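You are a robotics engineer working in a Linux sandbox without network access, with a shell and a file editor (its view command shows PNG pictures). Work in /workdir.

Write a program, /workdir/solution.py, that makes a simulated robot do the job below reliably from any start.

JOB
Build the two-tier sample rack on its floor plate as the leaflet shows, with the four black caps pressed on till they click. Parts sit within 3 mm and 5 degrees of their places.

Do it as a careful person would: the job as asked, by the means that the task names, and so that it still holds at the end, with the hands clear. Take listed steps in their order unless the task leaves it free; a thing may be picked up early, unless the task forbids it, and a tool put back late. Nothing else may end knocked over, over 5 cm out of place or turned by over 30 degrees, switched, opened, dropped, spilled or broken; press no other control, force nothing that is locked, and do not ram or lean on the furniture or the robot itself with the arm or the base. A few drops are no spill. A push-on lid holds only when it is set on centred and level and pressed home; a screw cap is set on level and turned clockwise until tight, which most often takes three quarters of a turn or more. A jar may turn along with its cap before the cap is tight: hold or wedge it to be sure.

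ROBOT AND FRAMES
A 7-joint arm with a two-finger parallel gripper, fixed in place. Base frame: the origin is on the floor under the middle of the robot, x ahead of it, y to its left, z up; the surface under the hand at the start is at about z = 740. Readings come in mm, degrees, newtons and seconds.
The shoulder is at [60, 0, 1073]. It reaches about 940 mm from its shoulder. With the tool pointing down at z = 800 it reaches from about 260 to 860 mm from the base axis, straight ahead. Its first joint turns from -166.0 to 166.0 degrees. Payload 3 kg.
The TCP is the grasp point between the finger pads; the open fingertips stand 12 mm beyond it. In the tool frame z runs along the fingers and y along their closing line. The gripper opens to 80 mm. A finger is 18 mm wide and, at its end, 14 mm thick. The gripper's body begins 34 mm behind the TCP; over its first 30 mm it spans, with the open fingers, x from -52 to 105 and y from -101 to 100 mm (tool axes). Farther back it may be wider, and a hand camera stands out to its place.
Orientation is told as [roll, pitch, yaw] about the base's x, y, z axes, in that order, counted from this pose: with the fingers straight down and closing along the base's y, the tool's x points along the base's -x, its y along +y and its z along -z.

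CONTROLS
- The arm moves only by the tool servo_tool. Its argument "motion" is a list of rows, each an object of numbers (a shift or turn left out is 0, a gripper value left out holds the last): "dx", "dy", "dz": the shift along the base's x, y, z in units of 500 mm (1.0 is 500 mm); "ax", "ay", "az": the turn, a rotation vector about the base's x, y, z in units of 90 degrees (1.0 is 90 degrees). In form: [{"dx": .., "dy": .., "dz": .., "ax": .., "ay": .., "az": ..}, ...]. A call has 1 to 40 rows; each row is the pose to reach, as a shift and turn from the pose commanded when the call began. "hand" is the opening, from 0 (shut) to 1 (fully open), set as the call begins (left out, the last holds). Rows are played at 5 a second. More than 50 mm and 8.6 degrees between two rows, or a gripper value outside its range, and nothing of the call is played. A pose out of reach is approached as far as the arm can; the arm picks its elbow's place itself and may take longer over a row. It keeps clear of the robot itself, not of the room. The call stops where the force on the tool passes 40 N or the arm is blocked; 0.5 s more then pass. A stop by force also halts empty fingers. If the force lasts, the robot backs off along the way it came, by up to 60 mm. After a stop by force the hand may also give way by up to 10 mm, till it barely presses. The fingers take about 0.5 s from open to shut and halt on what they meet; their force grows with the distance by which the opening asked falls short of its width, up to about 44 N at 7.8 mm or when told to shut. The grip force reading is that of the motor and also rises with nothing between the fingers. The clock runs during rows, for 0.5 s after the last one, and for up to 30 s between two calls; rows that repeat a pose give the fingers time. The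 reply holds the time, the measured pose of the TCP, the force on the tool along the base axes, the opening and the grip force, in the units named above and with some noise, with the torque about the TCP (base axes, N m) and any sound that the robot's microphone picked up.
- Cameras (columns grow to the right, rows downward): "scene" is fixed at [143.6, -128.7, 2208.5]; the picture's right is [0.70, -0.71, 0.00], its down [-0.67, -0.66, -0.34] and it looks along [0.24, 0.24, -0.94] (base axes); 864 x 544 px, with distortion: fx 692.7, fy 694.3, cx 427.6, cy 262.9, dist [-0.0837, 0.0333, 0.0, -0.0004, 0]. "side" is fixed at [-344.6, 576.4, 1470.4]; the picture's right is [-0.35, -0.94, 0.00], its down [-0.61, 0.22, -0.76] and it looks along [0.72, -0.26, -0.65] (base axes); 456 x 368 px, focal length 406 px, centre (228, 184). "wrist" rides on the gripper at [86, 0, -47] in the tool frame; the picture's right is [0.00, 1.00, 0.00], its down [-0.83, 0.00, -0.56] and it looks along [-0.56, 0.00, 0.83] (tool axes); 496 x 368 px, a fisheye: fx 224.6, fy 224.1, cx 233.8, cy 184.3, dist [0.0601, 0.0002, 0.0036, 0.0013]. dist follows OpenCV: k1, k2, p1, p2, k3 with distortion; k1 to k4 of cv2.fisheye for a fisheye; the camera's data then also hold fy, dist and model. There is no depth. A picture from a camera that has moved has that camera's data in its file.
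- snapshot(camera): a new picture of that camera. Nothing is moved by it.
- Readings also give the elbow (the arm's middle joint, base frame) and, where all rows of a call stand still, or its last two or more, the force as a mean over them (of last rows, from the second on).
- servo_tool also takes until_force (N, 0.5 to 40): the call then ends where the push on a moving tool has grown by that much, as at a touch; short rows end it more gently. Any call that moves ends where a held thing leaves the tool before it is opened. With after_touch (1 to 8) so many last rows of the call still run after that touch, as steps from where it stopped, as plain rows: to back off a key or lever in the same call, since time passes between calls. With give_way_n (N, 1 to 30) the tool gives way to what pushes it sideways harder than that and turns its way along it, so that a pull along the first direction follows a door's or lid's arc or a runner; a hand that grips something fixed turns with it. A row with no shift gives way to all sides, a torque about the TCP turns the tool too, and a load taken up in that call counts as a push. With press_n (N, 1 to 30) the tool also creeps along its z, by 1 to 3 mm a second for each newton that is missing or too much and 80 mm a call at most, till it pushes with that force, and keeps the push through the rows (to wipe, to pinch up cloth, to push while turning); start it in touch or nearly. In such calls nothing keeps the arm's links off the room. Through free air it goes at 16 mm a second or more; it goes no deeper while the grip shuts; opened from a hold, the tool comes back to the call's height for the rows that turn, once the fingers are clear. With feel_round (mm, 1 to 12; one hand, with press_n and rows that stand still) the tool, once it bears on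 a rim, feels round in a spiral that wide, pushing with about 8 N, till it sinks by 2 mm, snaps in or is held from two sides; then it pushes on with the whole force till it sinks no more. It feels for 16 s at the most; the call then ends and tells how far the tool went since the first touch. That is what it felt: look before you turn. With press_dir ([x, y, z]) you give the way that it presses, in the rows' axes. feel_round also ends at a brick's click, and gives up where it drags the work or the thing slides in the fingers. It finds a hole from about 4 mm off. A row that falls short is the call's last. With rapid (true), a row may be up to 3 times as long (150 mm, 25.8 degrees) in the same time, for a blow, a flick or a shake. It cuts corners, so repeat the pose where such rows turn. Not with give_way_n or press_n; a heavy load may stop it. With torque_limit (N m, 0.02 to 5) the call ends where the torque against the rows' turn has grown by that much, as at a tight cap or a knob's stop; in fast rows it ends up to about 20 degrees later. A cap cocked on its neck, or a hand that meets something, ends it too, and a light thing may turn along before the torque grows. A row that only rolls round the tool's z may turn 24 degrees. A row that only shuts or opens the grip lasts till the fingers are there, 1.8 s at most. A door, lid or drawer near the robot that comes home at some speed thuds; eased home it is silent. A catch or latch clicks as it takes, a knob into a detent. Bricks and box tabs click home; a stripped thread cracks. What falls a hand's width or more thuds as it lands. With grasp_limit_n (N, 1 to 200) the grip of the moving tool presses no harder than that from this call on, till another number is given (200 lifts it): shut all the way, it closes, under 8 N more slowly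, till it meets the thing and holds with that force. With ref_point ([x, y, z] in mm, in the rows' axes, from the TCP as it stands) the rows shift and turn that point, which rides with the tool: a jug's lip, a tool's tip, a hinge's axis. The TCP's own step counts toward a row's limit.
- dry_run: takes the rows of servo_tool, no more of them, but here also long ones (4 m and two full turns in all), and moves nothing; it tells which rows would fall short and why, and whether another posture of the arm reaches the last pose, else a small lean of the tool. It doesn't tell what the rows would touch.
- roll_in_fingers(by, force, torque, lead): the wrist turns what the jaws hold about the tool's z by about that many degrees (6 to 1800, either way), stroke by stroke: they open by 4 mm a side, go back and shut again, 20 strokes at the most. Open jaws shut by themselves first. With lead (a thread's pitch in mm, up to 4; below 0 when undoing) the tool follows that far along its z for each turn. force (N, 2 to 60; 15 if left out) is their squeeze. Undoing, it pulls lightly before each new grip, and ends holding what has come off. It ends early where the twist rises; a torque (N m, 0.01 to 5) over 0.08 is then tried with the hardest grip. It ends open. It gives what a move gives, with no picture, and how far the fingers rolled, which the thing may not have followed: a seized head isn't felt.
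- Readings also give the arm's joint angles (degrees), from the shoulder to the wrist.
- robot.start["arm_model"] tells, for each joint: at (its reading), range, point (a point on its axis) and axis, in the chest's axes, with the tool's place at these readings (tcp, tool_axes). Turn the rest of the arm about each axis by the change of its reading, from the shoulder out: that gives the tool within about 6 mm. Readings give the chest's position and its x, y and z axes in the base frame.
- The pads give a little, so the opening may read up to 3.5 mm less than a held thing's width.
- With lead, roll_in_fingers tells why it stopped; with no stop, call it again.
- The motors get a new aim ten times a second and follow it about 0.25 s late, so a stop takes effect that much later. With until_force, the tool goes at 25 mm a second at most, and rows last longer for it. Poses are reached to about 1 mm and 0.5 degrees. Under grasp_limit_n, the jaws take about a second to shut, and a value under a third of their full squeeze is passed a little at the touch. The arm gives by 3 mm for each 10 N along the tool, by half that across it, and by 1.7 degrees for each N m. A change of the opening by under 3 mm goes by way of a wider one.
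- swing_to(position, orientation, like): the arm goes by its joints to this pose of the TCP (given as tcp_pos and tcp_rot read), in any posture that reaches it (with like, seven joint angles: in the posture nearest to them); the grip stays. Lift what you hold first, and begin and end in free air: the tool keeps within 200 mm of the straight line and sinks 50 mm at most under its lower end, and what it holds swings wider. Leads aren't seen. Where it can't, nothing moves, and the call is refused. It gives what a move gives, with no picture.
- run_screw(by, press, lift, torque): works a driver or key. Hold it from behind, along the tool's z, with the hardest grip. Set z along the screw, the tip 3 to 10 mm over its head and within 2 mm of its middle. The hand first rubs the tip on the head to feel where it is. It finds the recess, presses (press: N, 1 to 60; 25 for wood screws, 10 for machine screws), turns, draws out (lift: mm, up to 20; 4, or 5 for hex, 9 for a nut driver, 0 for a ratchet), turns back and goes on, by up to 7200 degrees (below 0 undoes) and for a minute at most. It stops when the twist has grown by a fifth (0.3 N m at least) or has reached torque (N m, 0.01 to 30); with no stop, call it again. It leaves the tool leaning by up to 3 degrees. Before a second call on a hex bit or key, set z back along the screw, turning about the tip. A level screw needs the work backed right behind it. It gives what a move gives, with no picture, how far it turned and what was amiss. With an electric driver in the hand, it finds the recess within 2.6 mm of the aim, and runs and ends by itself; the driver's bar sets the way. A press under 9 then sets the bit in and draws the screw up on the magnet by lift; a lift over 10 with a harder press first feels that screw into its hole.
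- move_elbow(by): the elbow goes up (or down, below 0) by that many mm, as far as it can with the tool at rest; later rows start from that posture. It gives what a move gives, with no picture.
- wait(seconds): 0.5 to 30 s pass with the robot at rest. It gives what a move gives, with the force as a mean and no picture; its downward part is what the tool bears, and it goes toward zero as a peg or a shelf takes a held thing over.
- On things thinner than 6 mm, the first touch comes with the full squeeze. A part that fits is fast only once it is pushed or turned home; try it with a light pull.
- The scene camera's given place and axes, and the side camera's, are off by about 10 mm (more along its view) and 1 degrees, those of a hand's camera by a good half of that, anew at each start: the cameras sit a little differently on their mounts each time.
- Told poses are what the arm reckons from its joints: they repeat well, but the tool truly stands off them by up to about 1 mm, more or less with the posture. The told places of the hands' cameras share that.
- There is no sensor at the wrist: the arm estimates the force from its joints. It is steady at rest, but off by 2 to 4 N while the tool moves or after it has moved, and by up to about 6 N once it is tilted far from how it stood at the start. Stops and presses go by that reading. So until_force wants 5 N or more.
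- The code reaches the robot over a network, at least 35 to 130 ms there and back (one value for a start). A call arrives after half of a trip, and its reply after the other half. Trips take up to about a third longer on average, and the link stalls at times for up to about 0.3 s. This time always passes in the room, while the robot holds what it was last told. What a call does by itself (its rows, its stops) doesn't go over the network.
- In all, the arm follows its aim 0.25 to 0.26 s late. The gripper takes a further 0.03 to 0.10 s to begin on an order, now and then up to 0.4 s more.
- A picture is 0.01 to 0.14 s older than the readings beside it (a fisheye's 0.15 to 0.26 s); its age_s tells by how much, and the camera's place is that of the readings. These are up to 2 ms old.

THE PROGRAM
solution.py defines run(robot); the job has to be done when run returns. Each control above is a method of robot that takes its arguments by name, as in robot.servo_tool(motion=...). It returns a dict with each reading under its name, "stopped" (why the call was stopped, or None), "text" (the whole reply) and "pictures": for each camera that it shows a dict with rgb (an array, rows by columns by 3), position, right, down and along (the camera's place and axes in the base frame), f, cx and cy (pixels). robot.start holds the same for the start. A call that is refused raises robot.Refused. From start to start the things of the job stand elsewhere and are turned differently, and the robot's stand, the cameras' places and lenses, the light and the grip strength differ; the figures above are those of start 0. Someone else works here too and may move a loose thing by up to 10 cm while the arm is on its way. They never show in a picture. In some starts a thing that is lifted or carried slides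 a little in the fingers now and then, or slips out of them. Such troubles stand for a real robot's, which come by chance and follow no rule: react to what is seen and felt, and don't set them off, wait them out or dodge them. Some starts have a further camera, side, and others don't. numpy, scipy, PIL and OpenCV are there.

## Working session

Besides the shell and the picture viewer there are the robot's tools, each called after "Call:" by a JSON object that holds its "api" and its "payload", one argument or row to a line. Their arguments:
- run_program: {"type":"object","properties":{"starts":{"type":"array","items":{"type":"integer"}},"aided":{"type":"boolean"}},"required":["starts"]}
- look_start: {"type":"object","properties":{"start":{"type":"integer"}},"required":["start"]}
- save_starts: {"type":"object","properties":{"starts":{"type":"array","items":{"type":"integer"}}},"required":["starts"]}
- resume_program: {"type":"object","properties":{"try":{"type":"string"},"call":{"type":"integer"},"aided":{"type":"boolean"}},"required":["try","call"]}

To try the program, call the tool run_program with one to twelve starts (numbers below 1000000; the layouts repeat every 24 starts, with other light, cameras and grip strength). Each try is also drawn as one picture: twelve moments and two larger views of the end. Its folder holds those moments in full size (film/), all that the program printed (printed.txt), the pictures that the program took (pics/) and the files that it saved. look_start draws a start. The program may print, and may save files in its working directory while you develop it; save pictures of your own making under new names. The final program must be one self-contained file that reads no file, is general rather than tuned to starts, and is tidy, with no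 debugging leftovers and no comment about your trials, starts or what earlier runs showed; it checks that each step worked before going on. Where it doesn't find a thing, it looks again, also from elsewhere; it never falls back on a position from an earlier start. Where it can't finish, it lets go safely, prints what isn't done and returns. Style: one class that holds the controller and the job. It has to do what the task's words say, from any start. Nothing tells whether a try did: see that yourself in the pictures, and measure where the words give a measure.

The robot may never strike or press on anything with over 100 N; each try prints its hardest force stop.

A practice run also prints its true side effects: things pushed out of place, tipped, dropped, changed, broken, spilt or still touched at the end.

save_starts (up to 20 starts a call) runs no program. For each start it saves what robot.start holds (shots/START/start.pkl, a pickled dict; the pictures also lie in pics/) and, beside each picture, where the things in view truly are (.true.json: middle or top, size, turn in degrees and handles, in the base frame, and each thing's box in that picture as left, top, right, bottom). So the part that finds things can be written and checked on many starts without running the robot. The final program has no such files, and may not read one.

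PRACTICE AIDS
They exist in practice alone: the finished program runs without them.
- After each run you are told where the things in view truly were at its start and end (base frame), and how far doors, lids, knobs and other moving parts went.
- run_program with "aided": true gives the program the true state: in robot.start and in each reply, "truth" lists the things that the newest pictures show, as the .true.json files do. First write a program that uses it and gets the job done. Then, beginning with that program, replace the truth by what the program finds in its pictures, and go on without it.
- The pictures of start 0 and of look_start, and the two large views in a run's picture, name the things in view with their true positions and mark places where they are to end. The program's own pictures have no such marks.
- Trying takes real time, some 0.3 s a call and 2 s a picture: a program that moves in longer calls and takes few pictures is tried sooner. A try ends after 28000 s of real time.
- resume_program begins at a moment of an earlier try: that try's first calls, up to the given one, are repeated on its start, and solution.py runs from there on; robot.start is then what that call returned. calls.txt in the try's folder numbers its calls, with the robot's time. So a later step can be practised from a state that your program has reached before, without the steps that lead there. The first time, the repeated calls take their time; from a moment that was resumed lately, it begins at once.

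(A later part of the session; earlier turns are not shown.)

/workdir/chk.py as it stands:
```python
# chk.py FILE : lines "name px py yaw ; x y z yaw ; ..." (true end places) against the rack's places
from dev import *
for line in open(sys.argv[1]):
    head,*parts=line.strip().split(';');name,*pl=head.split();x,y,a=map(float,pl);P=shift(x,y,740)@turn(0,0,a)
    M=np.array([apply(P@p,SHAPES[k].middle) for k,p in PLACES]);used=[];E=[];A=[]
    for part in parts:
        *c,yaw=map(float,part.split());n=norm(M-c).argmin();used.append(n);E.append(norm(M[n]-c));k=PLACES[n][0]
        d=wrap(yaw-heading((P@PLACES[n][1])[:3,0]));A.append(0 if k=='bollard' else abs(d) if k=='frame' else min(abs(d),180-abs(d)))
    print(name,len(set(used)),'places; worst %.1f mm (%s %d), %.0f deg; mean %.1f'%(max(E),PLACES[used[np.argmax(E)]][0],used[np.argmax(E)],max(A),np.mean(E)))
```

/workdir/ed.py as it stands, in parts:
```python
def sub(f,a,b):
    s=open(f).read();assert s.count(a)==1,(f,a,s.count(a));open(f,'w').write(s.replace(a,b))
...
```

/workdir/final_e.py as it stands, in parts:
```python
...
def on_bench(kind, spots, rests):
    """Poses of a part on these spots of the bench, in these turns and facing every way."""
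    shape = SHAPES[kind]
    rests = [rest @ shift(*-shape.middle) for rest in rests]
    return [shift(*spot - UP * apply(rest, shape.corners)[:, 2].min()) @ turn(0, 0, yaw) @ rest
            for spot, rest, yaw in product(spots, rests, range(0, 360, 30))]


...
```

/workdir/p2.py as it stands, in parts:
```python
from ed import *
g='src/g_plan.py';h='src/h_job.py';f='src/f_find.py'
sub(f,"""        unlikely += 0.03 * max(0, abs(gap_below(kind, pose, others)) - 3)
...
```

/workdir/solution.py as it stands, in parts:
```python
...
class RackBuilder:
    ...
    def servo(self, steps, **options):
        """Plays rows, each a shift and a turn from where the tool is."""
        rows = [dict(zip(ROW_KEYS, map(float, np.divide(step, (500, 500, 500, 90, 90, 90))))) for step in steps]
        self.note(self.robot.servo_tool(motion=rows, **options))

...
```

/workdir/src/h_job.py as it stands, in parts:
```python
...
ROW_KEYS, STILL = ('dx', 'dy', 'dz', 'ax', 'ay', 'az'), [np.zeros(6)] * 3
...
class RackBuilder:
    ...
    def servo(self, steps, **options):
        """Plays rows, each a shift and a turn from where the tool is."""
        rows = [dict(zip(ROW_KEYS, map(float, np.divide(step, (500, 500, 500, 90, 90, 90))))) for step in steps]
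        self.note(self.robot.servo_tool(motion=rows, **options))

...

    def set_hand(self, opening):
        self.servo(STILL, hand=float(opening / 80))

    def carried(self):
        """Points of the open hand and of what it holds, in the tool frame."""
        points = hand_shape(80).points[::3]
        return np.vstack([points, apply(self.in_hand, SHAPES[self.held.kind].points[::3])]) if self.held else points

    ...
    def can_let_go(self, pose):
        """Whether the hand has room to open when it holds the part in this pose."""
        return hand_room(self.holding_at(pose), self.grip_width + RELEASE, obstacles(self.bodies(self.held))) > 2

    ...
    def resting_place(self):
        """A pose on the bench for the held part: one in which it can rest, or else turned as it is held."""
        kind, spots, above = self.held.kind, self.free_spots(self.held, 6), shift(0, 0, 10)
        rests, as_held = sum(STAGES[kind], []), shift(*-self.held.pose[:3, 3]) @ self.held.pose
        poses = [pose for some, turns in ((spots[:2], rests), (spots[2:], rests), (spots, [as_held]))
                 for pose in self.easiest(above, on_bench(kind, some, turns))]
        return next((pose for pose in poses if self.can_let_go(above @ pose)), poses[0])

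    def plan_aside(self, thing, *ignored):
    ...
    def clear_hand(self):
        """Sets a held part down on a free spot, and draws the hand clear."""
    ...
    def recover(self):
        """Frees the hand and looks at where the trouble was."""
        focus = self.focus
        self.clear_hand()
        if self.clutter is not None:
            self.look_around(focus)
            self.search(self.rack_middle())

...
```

View /workdir/v/a.png

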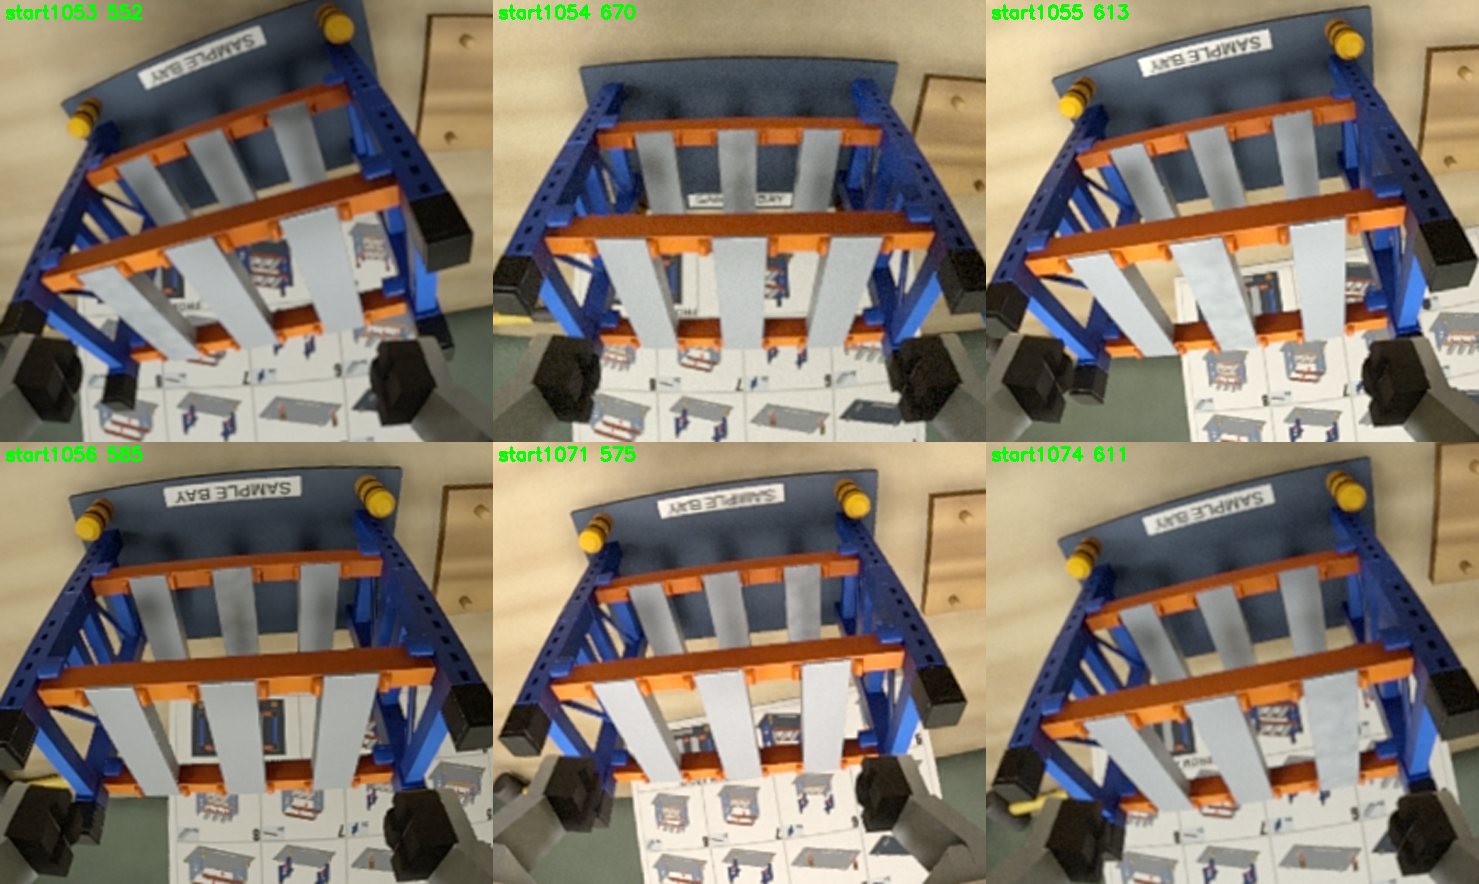

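Call:
{"api": "run_program", "payload": {
  "starts": [1057,1058,1059,1060],
  "aided": false
}}

```text
start 1057: the program ran to its end; ended at 468 s after 234 calls; force stops 1, the hardest at 40 N; side effects: none; picture: runs/049_start1057/film.png
truly, at the start (base frame, mm): rack floor plate middle [382.0, 453.0, 756.0], turned -45.0 degrees; end frame middle [445.0, 566.0, 800.0], turned 44.0 degrees; end frame middle [272.0, 711.0, 808.0], turned 151.0 degrees; rack beam middle [145.0, 524.0, 751.0], turned -43.0 degrees; rack beam middle [362.0, 251.0, 751.0], turned -42.0 degrees; deck bar middle [535.0, 244.0, 748.0], turned 165.0 degrees; deck bar middle [645.0, 176.0, 748.0], turned -34.0 degrees; deck bar middle [487.0, 310.0, 748.0], turned -45.0 degrees; end frame middle [231.0, 571.0, 808.0], turned 134.0 degrees; end frame middle [112.0, 739.0, 815.0], turned -41.0 degrees; rack beam middle [129.0, 401.0, 751.0], turned 154.0 degrees; rack beam middle [300.0, 259.0, 751.0], turned -44.0 degrees; deck bar middle [771.0, 153.0, 748.0], turned -2.0 degrees; deck bar middle [438.0, 107.0, 748.0], turned 44.0 degrees; deck bar middle [684.0, 34.0, 748.0], turned -83.0 degrees; guard bollard middle [-99.0, 701.0, 763.0], turned 166.0 degrees
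truly, at the end (base frame, mm): rack floor plate middle [382.0, 453.0, 756.0], turned -45.0 degrees; end frame middle [445.0, 566.0, 800.0], turned 44.0 degrees; end frame middle [558.0, 84.0, 800.0], turned 90.0 degrees; rack beam middle [145.0, 524.0, 751.0], turned -43.0 degrees; rack beam middle [362.0, 251.0, 751.0], turned -42.0 degrees; deck bar middle [535.0, 244.0, 748.0], turned 165.0 degrees; deck bar middle [645.0, 176.0, 748.0], turned -34.0 degrees; deck bar middle [487.0, 310.0, 748.0], turned -45.0 degrees; end frame middle [-35.0, 694.0, 800.0], turned -180.0 degrees; end frame middle [654.0, 324.0, 800.0], turned -90.0 degrees; rack beam middle [129.0, 401.0, 751.0], turned 154.0 degrees; rack beam middle [300.0, 259.0, 751.0], turned -44.0 degrees; deck bar middle [771.0, 153.0, 748.0], turned -2.0 degrees; deck bar middle [438.0, 107.0, 748.0], turned 44.0 degrees; deck bar middle [684.0, 34.0, 748.0], turned -83.0 degrees; guard bollard middle [254.0, 481.0, 774.0], turned 136.0 degrees
Setback: a cap did not go home.
Setback: list index out of range.
Setback: list index out of range.
Setback: list index out of range.
Setback: list index out of range.
Setback: list index out of range.
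Setback: list index out of range.
Setback: list index out of range.
Setback: list index out of range.
Setback: list index out of range.
Setback: list index out of range.
Setback: list index out of range.
Setback: list index out of range.
Setback: list index out of range.
Not done: 4 x frame, 4 x beam, 6 x bar, 4 x cap

start 1058: the program ran to its end; ended at 1029 s after 515 calls; force stops 0; side effects: none; picture: runs/049_start1058/film.png
truly, at the start (base frame, mm): rack floor plate middle [417.0, 384.0, 756.0], turned -50.0 degrees; end frame middle [318.0, 702.0, 800.0], turned 51.0 degrees; end frame middle [493.0, 538.0, 800.0], turned -142.0 degrees; rack beam middle [245.0, 370.0, 751.0], turned -38.0 degrees; rack beam middle [423.0, 207.0, 751.0], turned -44.0 degrees; deck bar middle [683.0, 313.0, 748.0], turned 66.0 degrees; deck bar middle [571.0, 194.0, 748.0], turned 94.0 degrees; deck bar middle [635.0, 89.0, 748.0], turned 68.0 degrees; end frame middle [134.0, 715.0, 800.0], turned 139.0 degrees; end frame middle [245.0, 632.0, 815.0], turned -78.0 degrees; rack beam middle [174.0, 339.0, 751.0], turned -39.0 degrees; rack beam middle [369.0, 164.0, 751.0], turned -24.0 degrees; deck bar middle [821.0, 119.0, 748.0], turned -83.0 degrees; deck bar middle [571.0, -1.0, 748.0], turned 155.0 degrees; deck bar middle [766.0, 183.0, 748.0], turned 141.0 degrees; guard bollard middle [246.0, 767.0, 763.0], turned 62.0 degrees
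truly, at the end (base frame, mm): rack floor plate middle [417.0, 384.0, 756.0], turned -50.0 degrees; end frame middle [491.0, 312.0, 811.0], turned 130.0 degrees; end frame middle [358.0, 470.0, 811.0], turned -49.0 degrees; rack beam middle [387.0, 360.0, 930.0], turned -50.0 degrees; rack beam middle [464.0, 423.0, 930.0], turned 130.0 degrees; deck bar middle [387.0, 435.0, 831.0], turned 130.0 degrees; deck bar middle [424.0, 391.0, 831.0], turned 130.0 degrees; deck bar middle [425.0, 391.0, 931.0], turned 130.0 degrees; end frame middle [492.0, 312.0, 911.0], turned 130.0 degrees; end frame middle [358.0, 470.0, 911.0], turned -49.0 degrees; rack beam middle [386.0, 359.0, 830.0], turned -50.0 degrees; rack beam middle [463.0, 424.0, 830.0], turned -50.0 degrees; deck bar middle [461.0, 346.0, 831.0], turned -49.0 degrees; deck bar middle [463.0, 346.0, 931.0], turned 130.0 degrees; deck bar middle [388.0, 435.0, 931.0], turned 130.0 degrees; guard bollard middle [435.0, 256.0, 774.0], turned -16.0 degrees
The rack is built.

start 1059: the program ran to its end; ended at 959 s after 515 calls; force stops 0; side effects: none; picture: runs/049_start1059/film.png
truly, at the start (base frame, mm): rack floor plate middle [601.0, -109.0, 756.0], turned -94.0 degrees; end frame middle [368.0, 183.0, 800.0], turned -80.0 degrees; end frame middle [614.0, 164.0, 815.0], turned -95.0 degrees; rack beam middle [412.0, 13.0, 751.0], turned 67.0 degrees; rack beam middle [332.0, -382.0, 751.0], turned 101.0 degrees; deck bar middle [457.0, -480.0, 748.0], turned 174.0 degrees; deck bar middle [607.0, -431.0, 748.0], turned -63.0 degrees; deck bar middle [662.0, -333.0, 748.0], turned -108.0 degrees; end frame middle [642.0, 237.0, 815.0], turned -127.0 degrees;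 end frame middle [580.0, 386.0, 800.0], turned 129.0 degrees; rack beam middle [306.0, 19.0, 751.0], turned -101.0 degrees; rack beam middle [445.0, -240.0, 751.0], turned -103.0 degrees; deck bar middle [464.0, -384.0, 748.0], turned -83.0 degrees; deck bar middle [359.0, -531.0, 748.0], turned -114.0 degrees; deck bar middle [589.0, -551.0, 748.0], turned -88.0 degrees; guard bollard middle [440.0, 293.0, 763.0], turned -134.0 degrees
truly, at the end (base frame, mm): rack floor plate middle [601.0, -109.0, 756.0], turned -94.0 degrees; end frame middle [603.0, -213.0, 811.0], turned 85.0 degrees; end frame middle [618.0, -7.0, 811.0], turned -94.0 degrees; rack beam middle [561.0, -106.0, 830.0], turned 86.0 degrees; rack beam middle [661.0, -114.0, 930.0], turned 86.0 degrees; deck bar middle [615.0, -53.0, 931.0], turned -94.0 degrees; deck bar middle [614.0, -52.0, 831.0], turned -94.0 degrees; deck bar middle [610.0, -110.0, 831.0], turned -94.0 degrees; end frame middle [619.0, -7.0, 911.0], turned -94.0 degrees; end frame middle [603.0, -213.0, 911.0], turned 85.0 degrees; rack beam middle [561.0, -106.0, 930.0], turned -94.0 degrees; rack beam middle [661.0, -114.0, 830.0], turned -94.0 degrees; deck bar middle [606.0, -167.0, 931.0], turned -94.0 degrees; deck bar middle [606.0, -168.0, 831.0], turned -95.0 degrees; deck bar middle [610.0, -110.0, 931.0], turned -94.0 degrees; guard bollard middle [540.0, 6.0, 774.0], turned -156.0 degrees
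Setback: the fingers missed a beam.
The rack is built.

start 1060: the program ran to its end; ended at 1091 s after 583 calls; force stops 0; side effects: none; picture: runs/049_start1060/film.png
truly, at the start (base frame, mm): rack floor plate middle [591.0, 325.0, 756.0], turned -43.0 degrees; end frame middle [527.0, 434.0, 766.0], turned 123.0 degrees; end frame middle [505.0, 610.0, 808.0], turned -76.0 degrees; rack beam middle [391.0, 337.0, 751.0], turned -40.0 degrees; rack beam middle [523.0, 133.0, 751.0], turned 87.0 degrees; deck bar middle [800.0, 184.0, 748.0], turned 32.0 degrees; deck bar middle [651.0, -4.0, 748.0], turned -18.0 degrees; deck bar middle [758.0, 123.0, 748.0], turned 52.0 degrees; end frame middle [345.0, 552.0, 808.0], turned -118.0 degrees; end frame middle [318.0, 721.0, 800.0], turned -17.0 degrees; rack beam middle [369.0, 271.0, 751.0], turned -49.0 degrees; rack beam middle [324.0, 240.0, 751.0], turned 131.0 degrees; deck bar middle [920.0, 68.0, 748.0], turned 7.0 degrees; deck bar middle [725.0, -55.0, 748.0], turned 148.0 degrees; deck bar middle [824.0, -25.0, 748.0], turned 49.0 degrees; guard bollard middle [422.0, 398.0, 763.0], turned -130.0 degrees
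truly, at the end (base frame, mm): rack floor plate middle [591.0, 325.0, 756.0], turned -43.0 degrees; end frame middle [674.0, 261.0, 811.0], turned 137.0 degrees; end frame middle [523.0, 403.0, 811.0], turned -43.0 degrees; rack beam middle [633.0, 369.0, 830.0], turned -44.0 degrees; rack beam middle [563.0, 296.0, 830.0], turned 137.0 degrees; deck bar middle [598.0, 332.0, 831.0], turned 137.0 degrees; deck bar middle [640.0, 293.0, 831.0], turned -44.0 degrees; deck bar middle [556.0, 372.0, 831.0], turned 137.0 degrees; end frame middle [674.0, 261.0, 911.0], turned 137.0 degrees; end frame middle [523.0, 403.0, 911.0], turned -43.0 degrees; rack beam middle [633.0, 369.0, 930.0], turned -44.0 degrees; rack beam middle [564.0, 296.0, 930.0], turned 137.0 degrees; deck bar middle [556.0, 372.0, 931.0], turned -43.0 degrees; deck bar middle [599.0, 332.0, 931.0], turned 137.0 degrees; deck bar middle [639.0, 292.0, 931.0], turned 137.0 degrees; guard bollard middle [463.0, 350.0, 774.0], turned -140.0 degrees
The rack is built.
```

```bash
cd /workdir; tail -52 runs/049_start1057/calls.txt | sed 's/servo_tool/s/' | tr '\n' ';'; echo; sed -n '/    def sort_frames/,/    def is_misbuilt/p' solution.py | head -80; sed -n '/^def upside_down/,/^def pose_gap/p' solution.py; python3 - <<'P'
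import cv2,glob,numpy as np
fs=sorted(glob.glob('/workdir/runs/049_start1057/pics/*_wrist.png'))[-6:]
ims=[cv2.putText(cv2.imread(f),f[-13:-10],(5,25),0,0.8,(0,255,0),2) for f in fs]
cv2.imwrite('/workdir/v/a.png',np.vstack([np.hstack(ims[:3]),np.hstack(ims[3:])]))
P
```

```text
183 398.3 s s;184 400.7 s s;185 402.6 s s;186 403.6 s s;187 404.6 s s;188 405.6 s s;189 406.5 s s;190 407.5 s s;191 408.5 s s;192 409.4 s s;193 410.4 s s;194 411.4 s s;195 412.3 s s;196 413.3 s s;197 415.6 s s;198 416.8 s s;199 416.9 s snapshot;200 418.1 s s;201 420.5 s s;202 423.9 s s;203 424.9 s s;204 426.2 s s;205 427.6 s s;206 427.6 s snapshot;207 428.9 s s;208 430.5 s s;209 433.0 s s;210 434.6 s s;211 434.6 s snapshot;212 435.9 s s;213 437.2 s s;214 439.6 s s;215 441.2 s s;216 441.3 s snapshot;217 442.6 s s;218 444.1 s s;219 446.5 s s;220 448.0 s s;221 449.4 s s;222 450.8 s s;223 452.2 s s;224 453.6 s s;225 455.1 s s;226 456.5 s s;227 457.9 s s;228 459.3 s s;229 460.7 s s;230 462.1 s s;231 463.5 s s;232 464.9 s s;233 466.3 s s;234 467.8 s s;
    def sort_frames(self):
        """Does one thing toward knowing which frames latch a cap, and so belong in the upper tier."""
        frames = self.unsorted_frames()
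        if self.free(sorted((frame for frame in frames if tilt(frame.pose) > 3), key=lambda frame: -tilt(frame.pose))):
            return
        frames = [frame for frame in frames if tilt(frame.pose) <= 3] or frames
        cap, plan = self.choose(self.loose('cap'), [frame.pose @ seat for frame in frames for seat in CAP_SEATS])
        if not plan:
            self.get_at('cap', self.loose('cap'))
            return
        self.pick(cap, plan)
        for frame in frames:
            if self.held and self.unsorted_frames():
                self.try_cap_on(frame)
        self.clear_hand()
        if all(frame.latches is None for frame in frames):
            self.free(frames[self.next_round() % len(frames):])

    def adopt(self):
        """Counts the loose parts that sit in open places to the rack. A cap is pressed home instead."""
        for number in self.open_places():
            kind, target = PLACES[number][0], self.plate.pose @ PLACES[number][1]
            for thing in self.loose(kind):
                if pose_gap(kind, thing.pose, target) < SEEN_HOME:
                    thing.pose, self.tried = target, []
                    if kind != 'cap':
                        thing.place = number
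                    elif not self.is_misbuilt():
                        self.press_cap(thing)

    def is_misbuilt(self):
def upside_down(kind, pose):
    return pose @ shift(*2 * SHAPES[kind].middle) @ turn(0, 180)


def pose_gap(kind, one, other):
```

View /workdir/v/a.png

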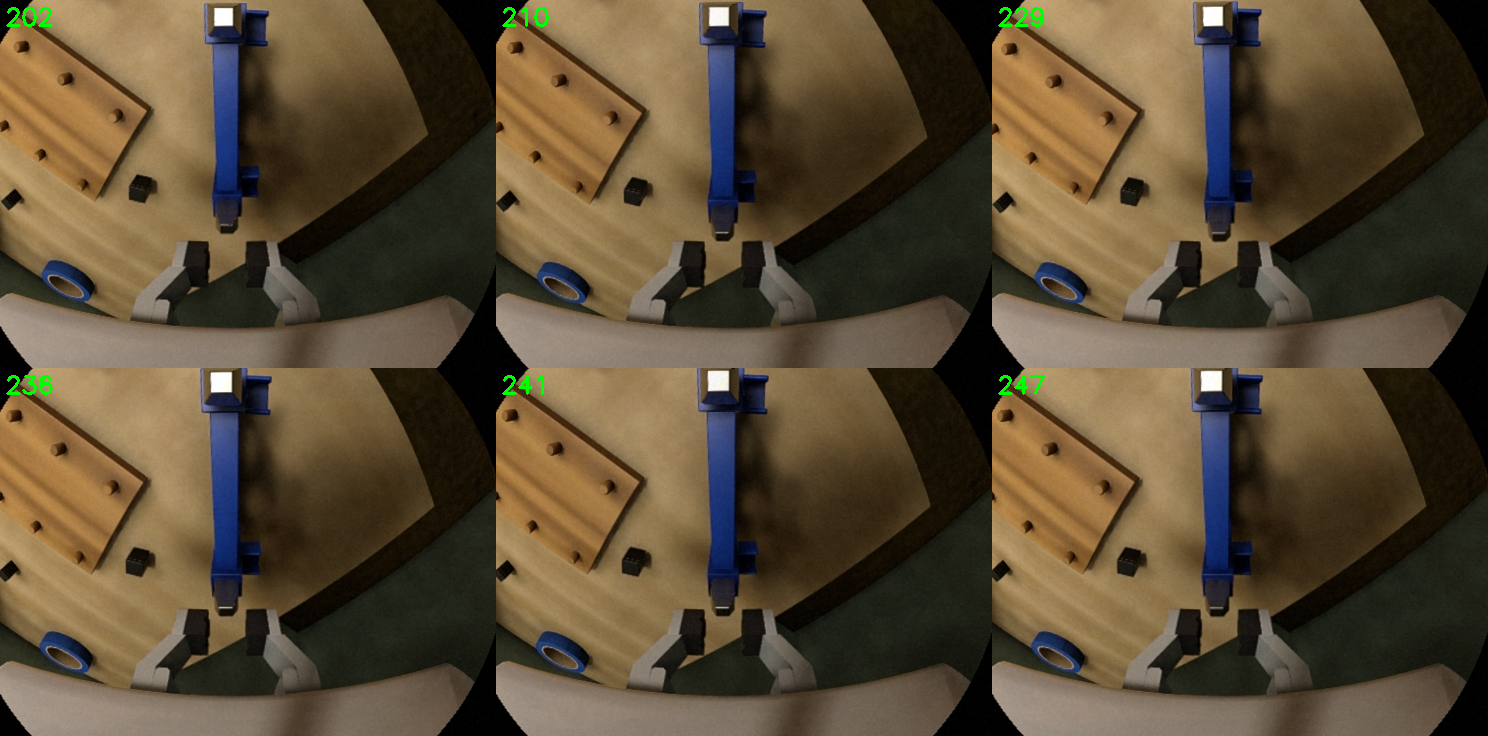

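View /workdir/runs/049_start1057/film.png

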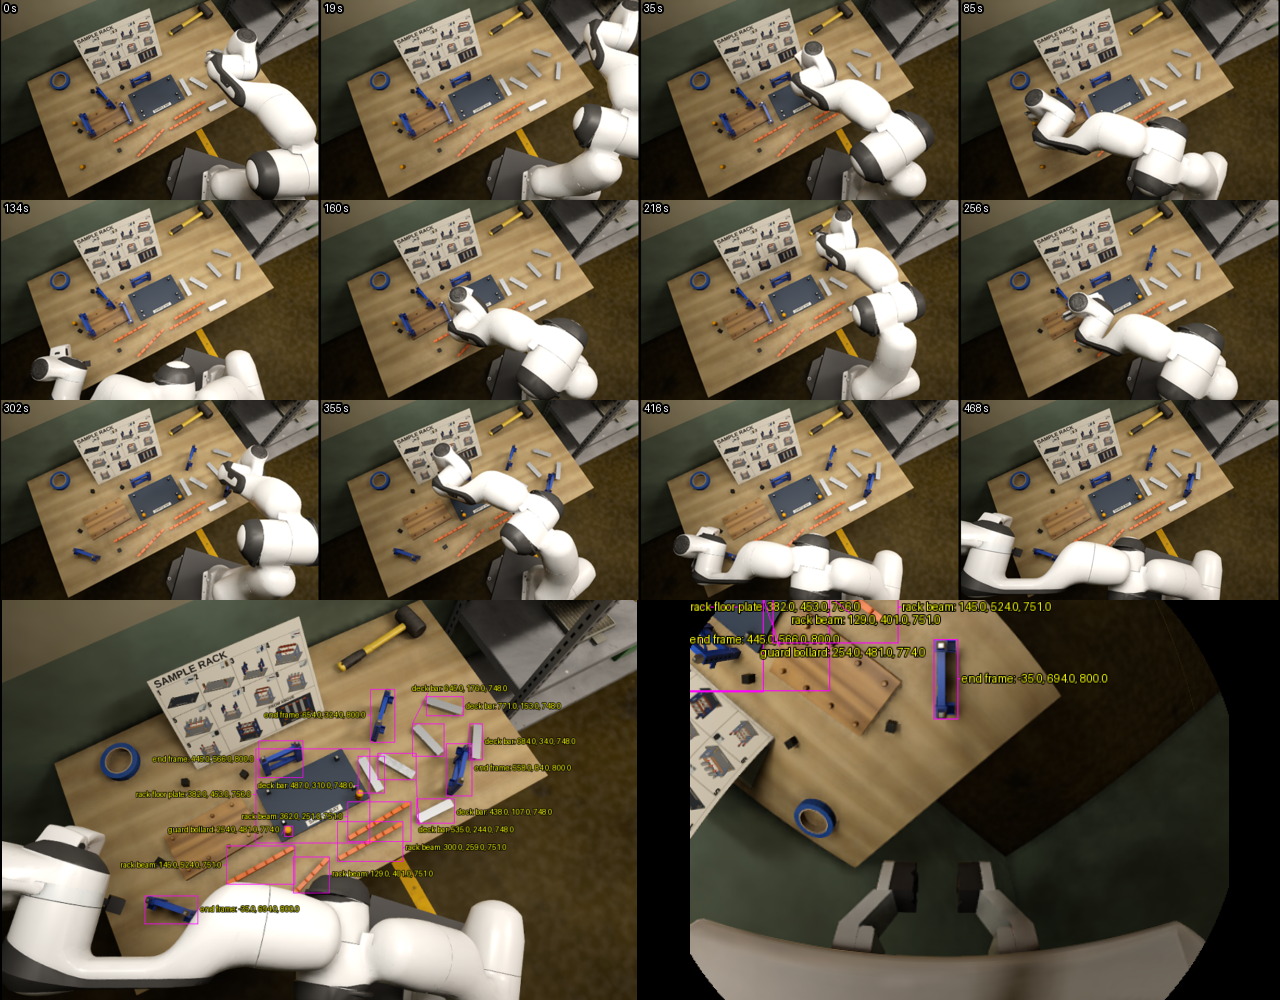

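```bash
cd /workdir && python3 - <<'P'
from ed import *
sub('src/h_job.py','''    def set_hand(self, opening):
        self.servo(STILL, hand=float(opening / 80))
''','''    def set_hand(self, opening):
        """Opens or shuts the fingers, and tells them again where a stop by force has halted them."""
        for _ in range(3):
            self.servo(STILL, hand=float(opening / 80))
            if not self.reading['stopped']:
                break
''')
sub('src/h_job.py','''        focus = self.focus
        self.clear_hand()
''','''        focus = self.focus
        if self.held:
            self.set_hand(0)
        self.clear_hand()
''')
sub('src/h_job.py','''        return next((pose for pose in poses if self.can_let_go(above @ pose)), poses[0])
''','''        poses = poses or on_bench(kind, spots[:1], [as_held])
        return next((pose for pose in poses if self.can_let_go(above @ pose)), poses[0])
''')
P
./build.sh final && awk 'length>120' solution.py; grep -n 'DEV\|dev_' solution.py; cp solution.py final_f.py; diff final_e.py final_f.py
```

```text
2225 solution.py
1409c1409,1413
<         self.servo(STILL, hand=float(opening / 80))
---
>         """Opens or shuts the fingers, and tells them again where a stop by force has halted them."""
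>         for _ in range(3):
>             self.servo(STILL, hand=float(opening / 80))
>             if not self.reading['stopped']:
>                 break
1911a1916
>         poses = poses or on_bench(kind, spots[:1], [as_held])
2172a2178,2179
>         if self.held:
>             self.set_hand(0)
```

Call:
{"api": "run_program", "payload": {
  "starts": [1081,1061],
  "aided": false
}}

```text
start 1081: the program ran to its end; ended at 1849 s after 912 calls; force stops 0; side effects: none; picture: runs/050_start1081/film.png
truly, at the start (base frame, mm): rack floor plate middle [382.0, 453.0, 756.0], turned -45.0 degrees; end frame middle [445.0, 566.0, 800.0], turned 44.0 degrees; end frame middle [272.0, 711.0, 808.0], turned 151.0 degrees; rack beam middle [145.0, 524.0, 751.0], turned -43.0 degrees; rack beam middle [362.0, 251.0, 751.0], turned -42.0 degrees; deck bar middle [535.0, 244.0, 748.0], turned 165.0 degrees; deck bar middle [645.0, 176.0, 748.0], turned -34.0 degrees; deck bar middle [487.0, 310.0, 748.0], turned -45.0 degrees; end frame middle [231.0, 571.0, 808.0], turned 134.0 degrees; end frame middle [112.0, 739.0, 815.0], turned -41.0 degrees; rack beam middle [129.0, 401.0, 751.0], turned 154.0 degrees; rack beam middle [300.0, 259.0, 751.0], turned -44.0 degrees; deck bar middle [771.0, 153.0, 748.0], turned -2.0 degrees; deck bar middle [438.0, 107.0, 748.0], turned 44.0 degrees; deck bar middle [684.0, 34.0, 748.0], turned -83.0 degrees; guard bollard middle [-99.0, 701.0, 763.0], turned 166.0 degrees
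truly, at the end (base frame, mm): rack floor plate middle [382.0, 453.0, 756.0], turned -45.0 degrees; end frame middle [316.0, 533.0, 811.0], turned -45.0 degrees; end frame middle [463.0, 386.0, 811.0], turned 135.0 degrees; rack beam middle [425.0, 495.0, 830.0], turned -45.0 degrees; rack beam middle [355.0, 424.0, 930.0], turned 135.0 degrees; deck bar middle [389.0, 459.0, 831.0], turned 135.0 degrees; deck bar middle [348.0, 501.0, 931.0], turned -44.0 degrees; deck bar middle [389.0, 460.0, 931.0], turned -44.0 degrees; end frame middle [462.0, 387.0, 911.0], turned 135.0 degrees; end frame middle [316.0, 532.0, 911.0], turned -45.0 degrees; rack beam middle [353.0, 424.0, 830.0], turned 135.0 degrees; rack beam middle [425.0, 495.0, 930.0], turned -45.0 degrees; deck bar middle [431.0, 419.0, 931.0], turned -45.0 degrees; deck bar middle [430.0, 417.0, 831.0], turned 135.0 degrees; deck bar middle [348.0, 500.0, 831.0], turned -45.0 degrees; guard bollard middle [255.0, 481.0, 774.0], turned 134.0 degrees
Setback: a bollard slipped out of the fingers.
Setback: a beam slipped out of the fingers.
Setback: a beam is not seen in its place.
Setback: there is no room beside a beam.
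The rack is built.

start 1061: the program ran to its end; ended at 1257 s after 616 calls; force stops 0; side effects: none; picture: runs/050_start1061/film.png
truly, at the start (base frame, mm): rack floor plate middle [528.0, 342.0, 756.0], turned 143.0 degrees; end frame middle [416.0, 541.0, 808.0], turned -101.0 degrees; end frame middle [79.0, 641.0, 800.0], turned -41.0 degrees; rack beam middle [286.0, 338.0, 751.0], turned -44.0 degrees; rack beam middle [452.0, 166.0, 751.0], turned -42.0 degrees; deck bar middle [667.0, 205.0, 748.0], turned -44.0 degrees; deck bar middle [686.0, 97.0, 748.0], turned -36.0 degrees; deck bar middle [711.0, -36.0, 748.0], turned -166.0 degrees; end frame middle [127.0, 559.0, 754.0], turned -147.0 degrees; end frame middle [222.0, 713.0, 800.0], turned 119.0 degrees; rack beam middle [263.0, 307.0, 751.0], turned -45.0 degrees; rack beam middle [413.0, 109.0, 751.0], turned 120.0 degrees; deck bar middle [599.0, -89.0, 748.0], turned 52.0 degrees; deck bar middle [584.0, 29.0, 748.0], turned -139.0 degrees; deck bar middle [865.0, 158.0, 748.0], turned -51.0 degrees; guard bollard middle [46.0, 549.0, 763.0], turned 151.0 degrees
truly, at the end (base frame, mm): rack floor plate middle [528.0, 342.0, 756.0], turned 143.0 degrees; end frame middle [605.0, 271.0, 811.0], turned 143.0 degrees; end frame middle [439.0, 396.0, 811.0], turned -37.0 degrees; rack beam middle [492.0, 293.0, 930.0], turned -37.0 degrees; rack beam middle [492.0, 294.0, 830.0], turned -37.0 degrees; deck bar middle [568.0, 298.0, 831.0], turned -37.0 degrees; deck bar middle [569.0, 299.0, 931.0], turned -37.0 degrees; deck bar middle [523.0, 335.0, 931.0], turned 143.0 degrees; end frame middle [439.0, 396.0, 911.0], turned -37.0 degrees; end frame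 middle [604.0, 271.0, 911.0], turned 144.0 degrees; rack beam middle [552.0, 374.0, 930.0], turned -37.0 degrees; rack beam middle [552.0, 374.0, 830.0], turned 143.0 degrees; deck bar middle [475.0, 368.0, 831.0], turned 143.0 degrees; deck bar middle [522.0, 334.0, 831.0], turned -37.0 degrees; deck bar middle [476.0, 369.0, 931.0], turned -37.0 degrees; guard bollard middle [482.0, 464.0, 774.0], turned 168.0 degrees
Setback: a frame slipped out of the fingers.
Setback: a beam slipped out of the fingers.
The rack is built.
```

```bash
cd /workdir && cat > e50.txt <<'E'
1058 417 384 -50;491 312 811 130;358 470 811 -49;387 360 930 -50;464 423 930 130;387 435 831 130;424 391 831 130;425 391 931 130;492 312 911 130;358 470 911 -49;386 359 830 -50;463 424 830 -50;461 346 831 -49;463 346 931 130;388 435 931 130;435 256 774 -16
1059 601 -109 -94;603 -213 811 85;618 -7 811 -94;561 -106 830 86;661 -114 930 86;615 -53 931 -94;614 -52 831 -94;610 -110 831 -94;619 -7 911 -94;603 -213 911 85;561 -106 930 -94;661 -114 830 -94;606 -167 931 -94;606 -168 831 -95;610 -110 931 -94;540 6 774 -156
1060 591 325 -43;674 261 811 137;523 403 811 -43;633 369 830 -44;563 296 830 137;598 332 831 137;640 293 831 -44;556 372 831 137;674 261 911 137;523 403 911 -43;633 369 930 -44;564 296 930 137;556 372 931 -43;599 332 931 137;639 292 931 137;463 350 774 -140
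1081 382 453 -45;316 533 811 -45;463 386 811 135;425 495 830 -45;355 424 930 135;389 459 831 135;348 501 931 -44;389 460 931 -44;462 387 911 135;316 532 911 -45;353 424 830 135;425 495 930 -45;431 419 931 -45;430 417 831 135;348 500 831 -45;255 481 774 134
1061 528 342 143;605 271 811 143;439 396 811 -37;492 293 930 -37;492 294 830 -37;568 298 831 -37;569 299 931 -37;523 335 931 143;439 396 911 -37;604 271 911 144;552 374 930 -37;552 374 830 143;475 368 831 143;522 334 831 -37;476 369 931 -37;482 464 774 168
E
timeout 20 python3 chk.py e50.txt; cmp solution.py final_f.py
```

```text
1058 15 places; worst 1.9 mm (beam 12), 1 deg; mean 1.0
1059 15 places; worst 1.3 mm (bar 14), 1 deg; mean 1.0
1060 15 places; worst 1.5 mm (bar 15), 1 deg; mean 1.0
1081 15 places; worst 2.1 mm (bar 8), 1 deg; mean 0.9
1061 15 places; worst 1.5 mm (bar 13), 1 deg; mean 0.8
```

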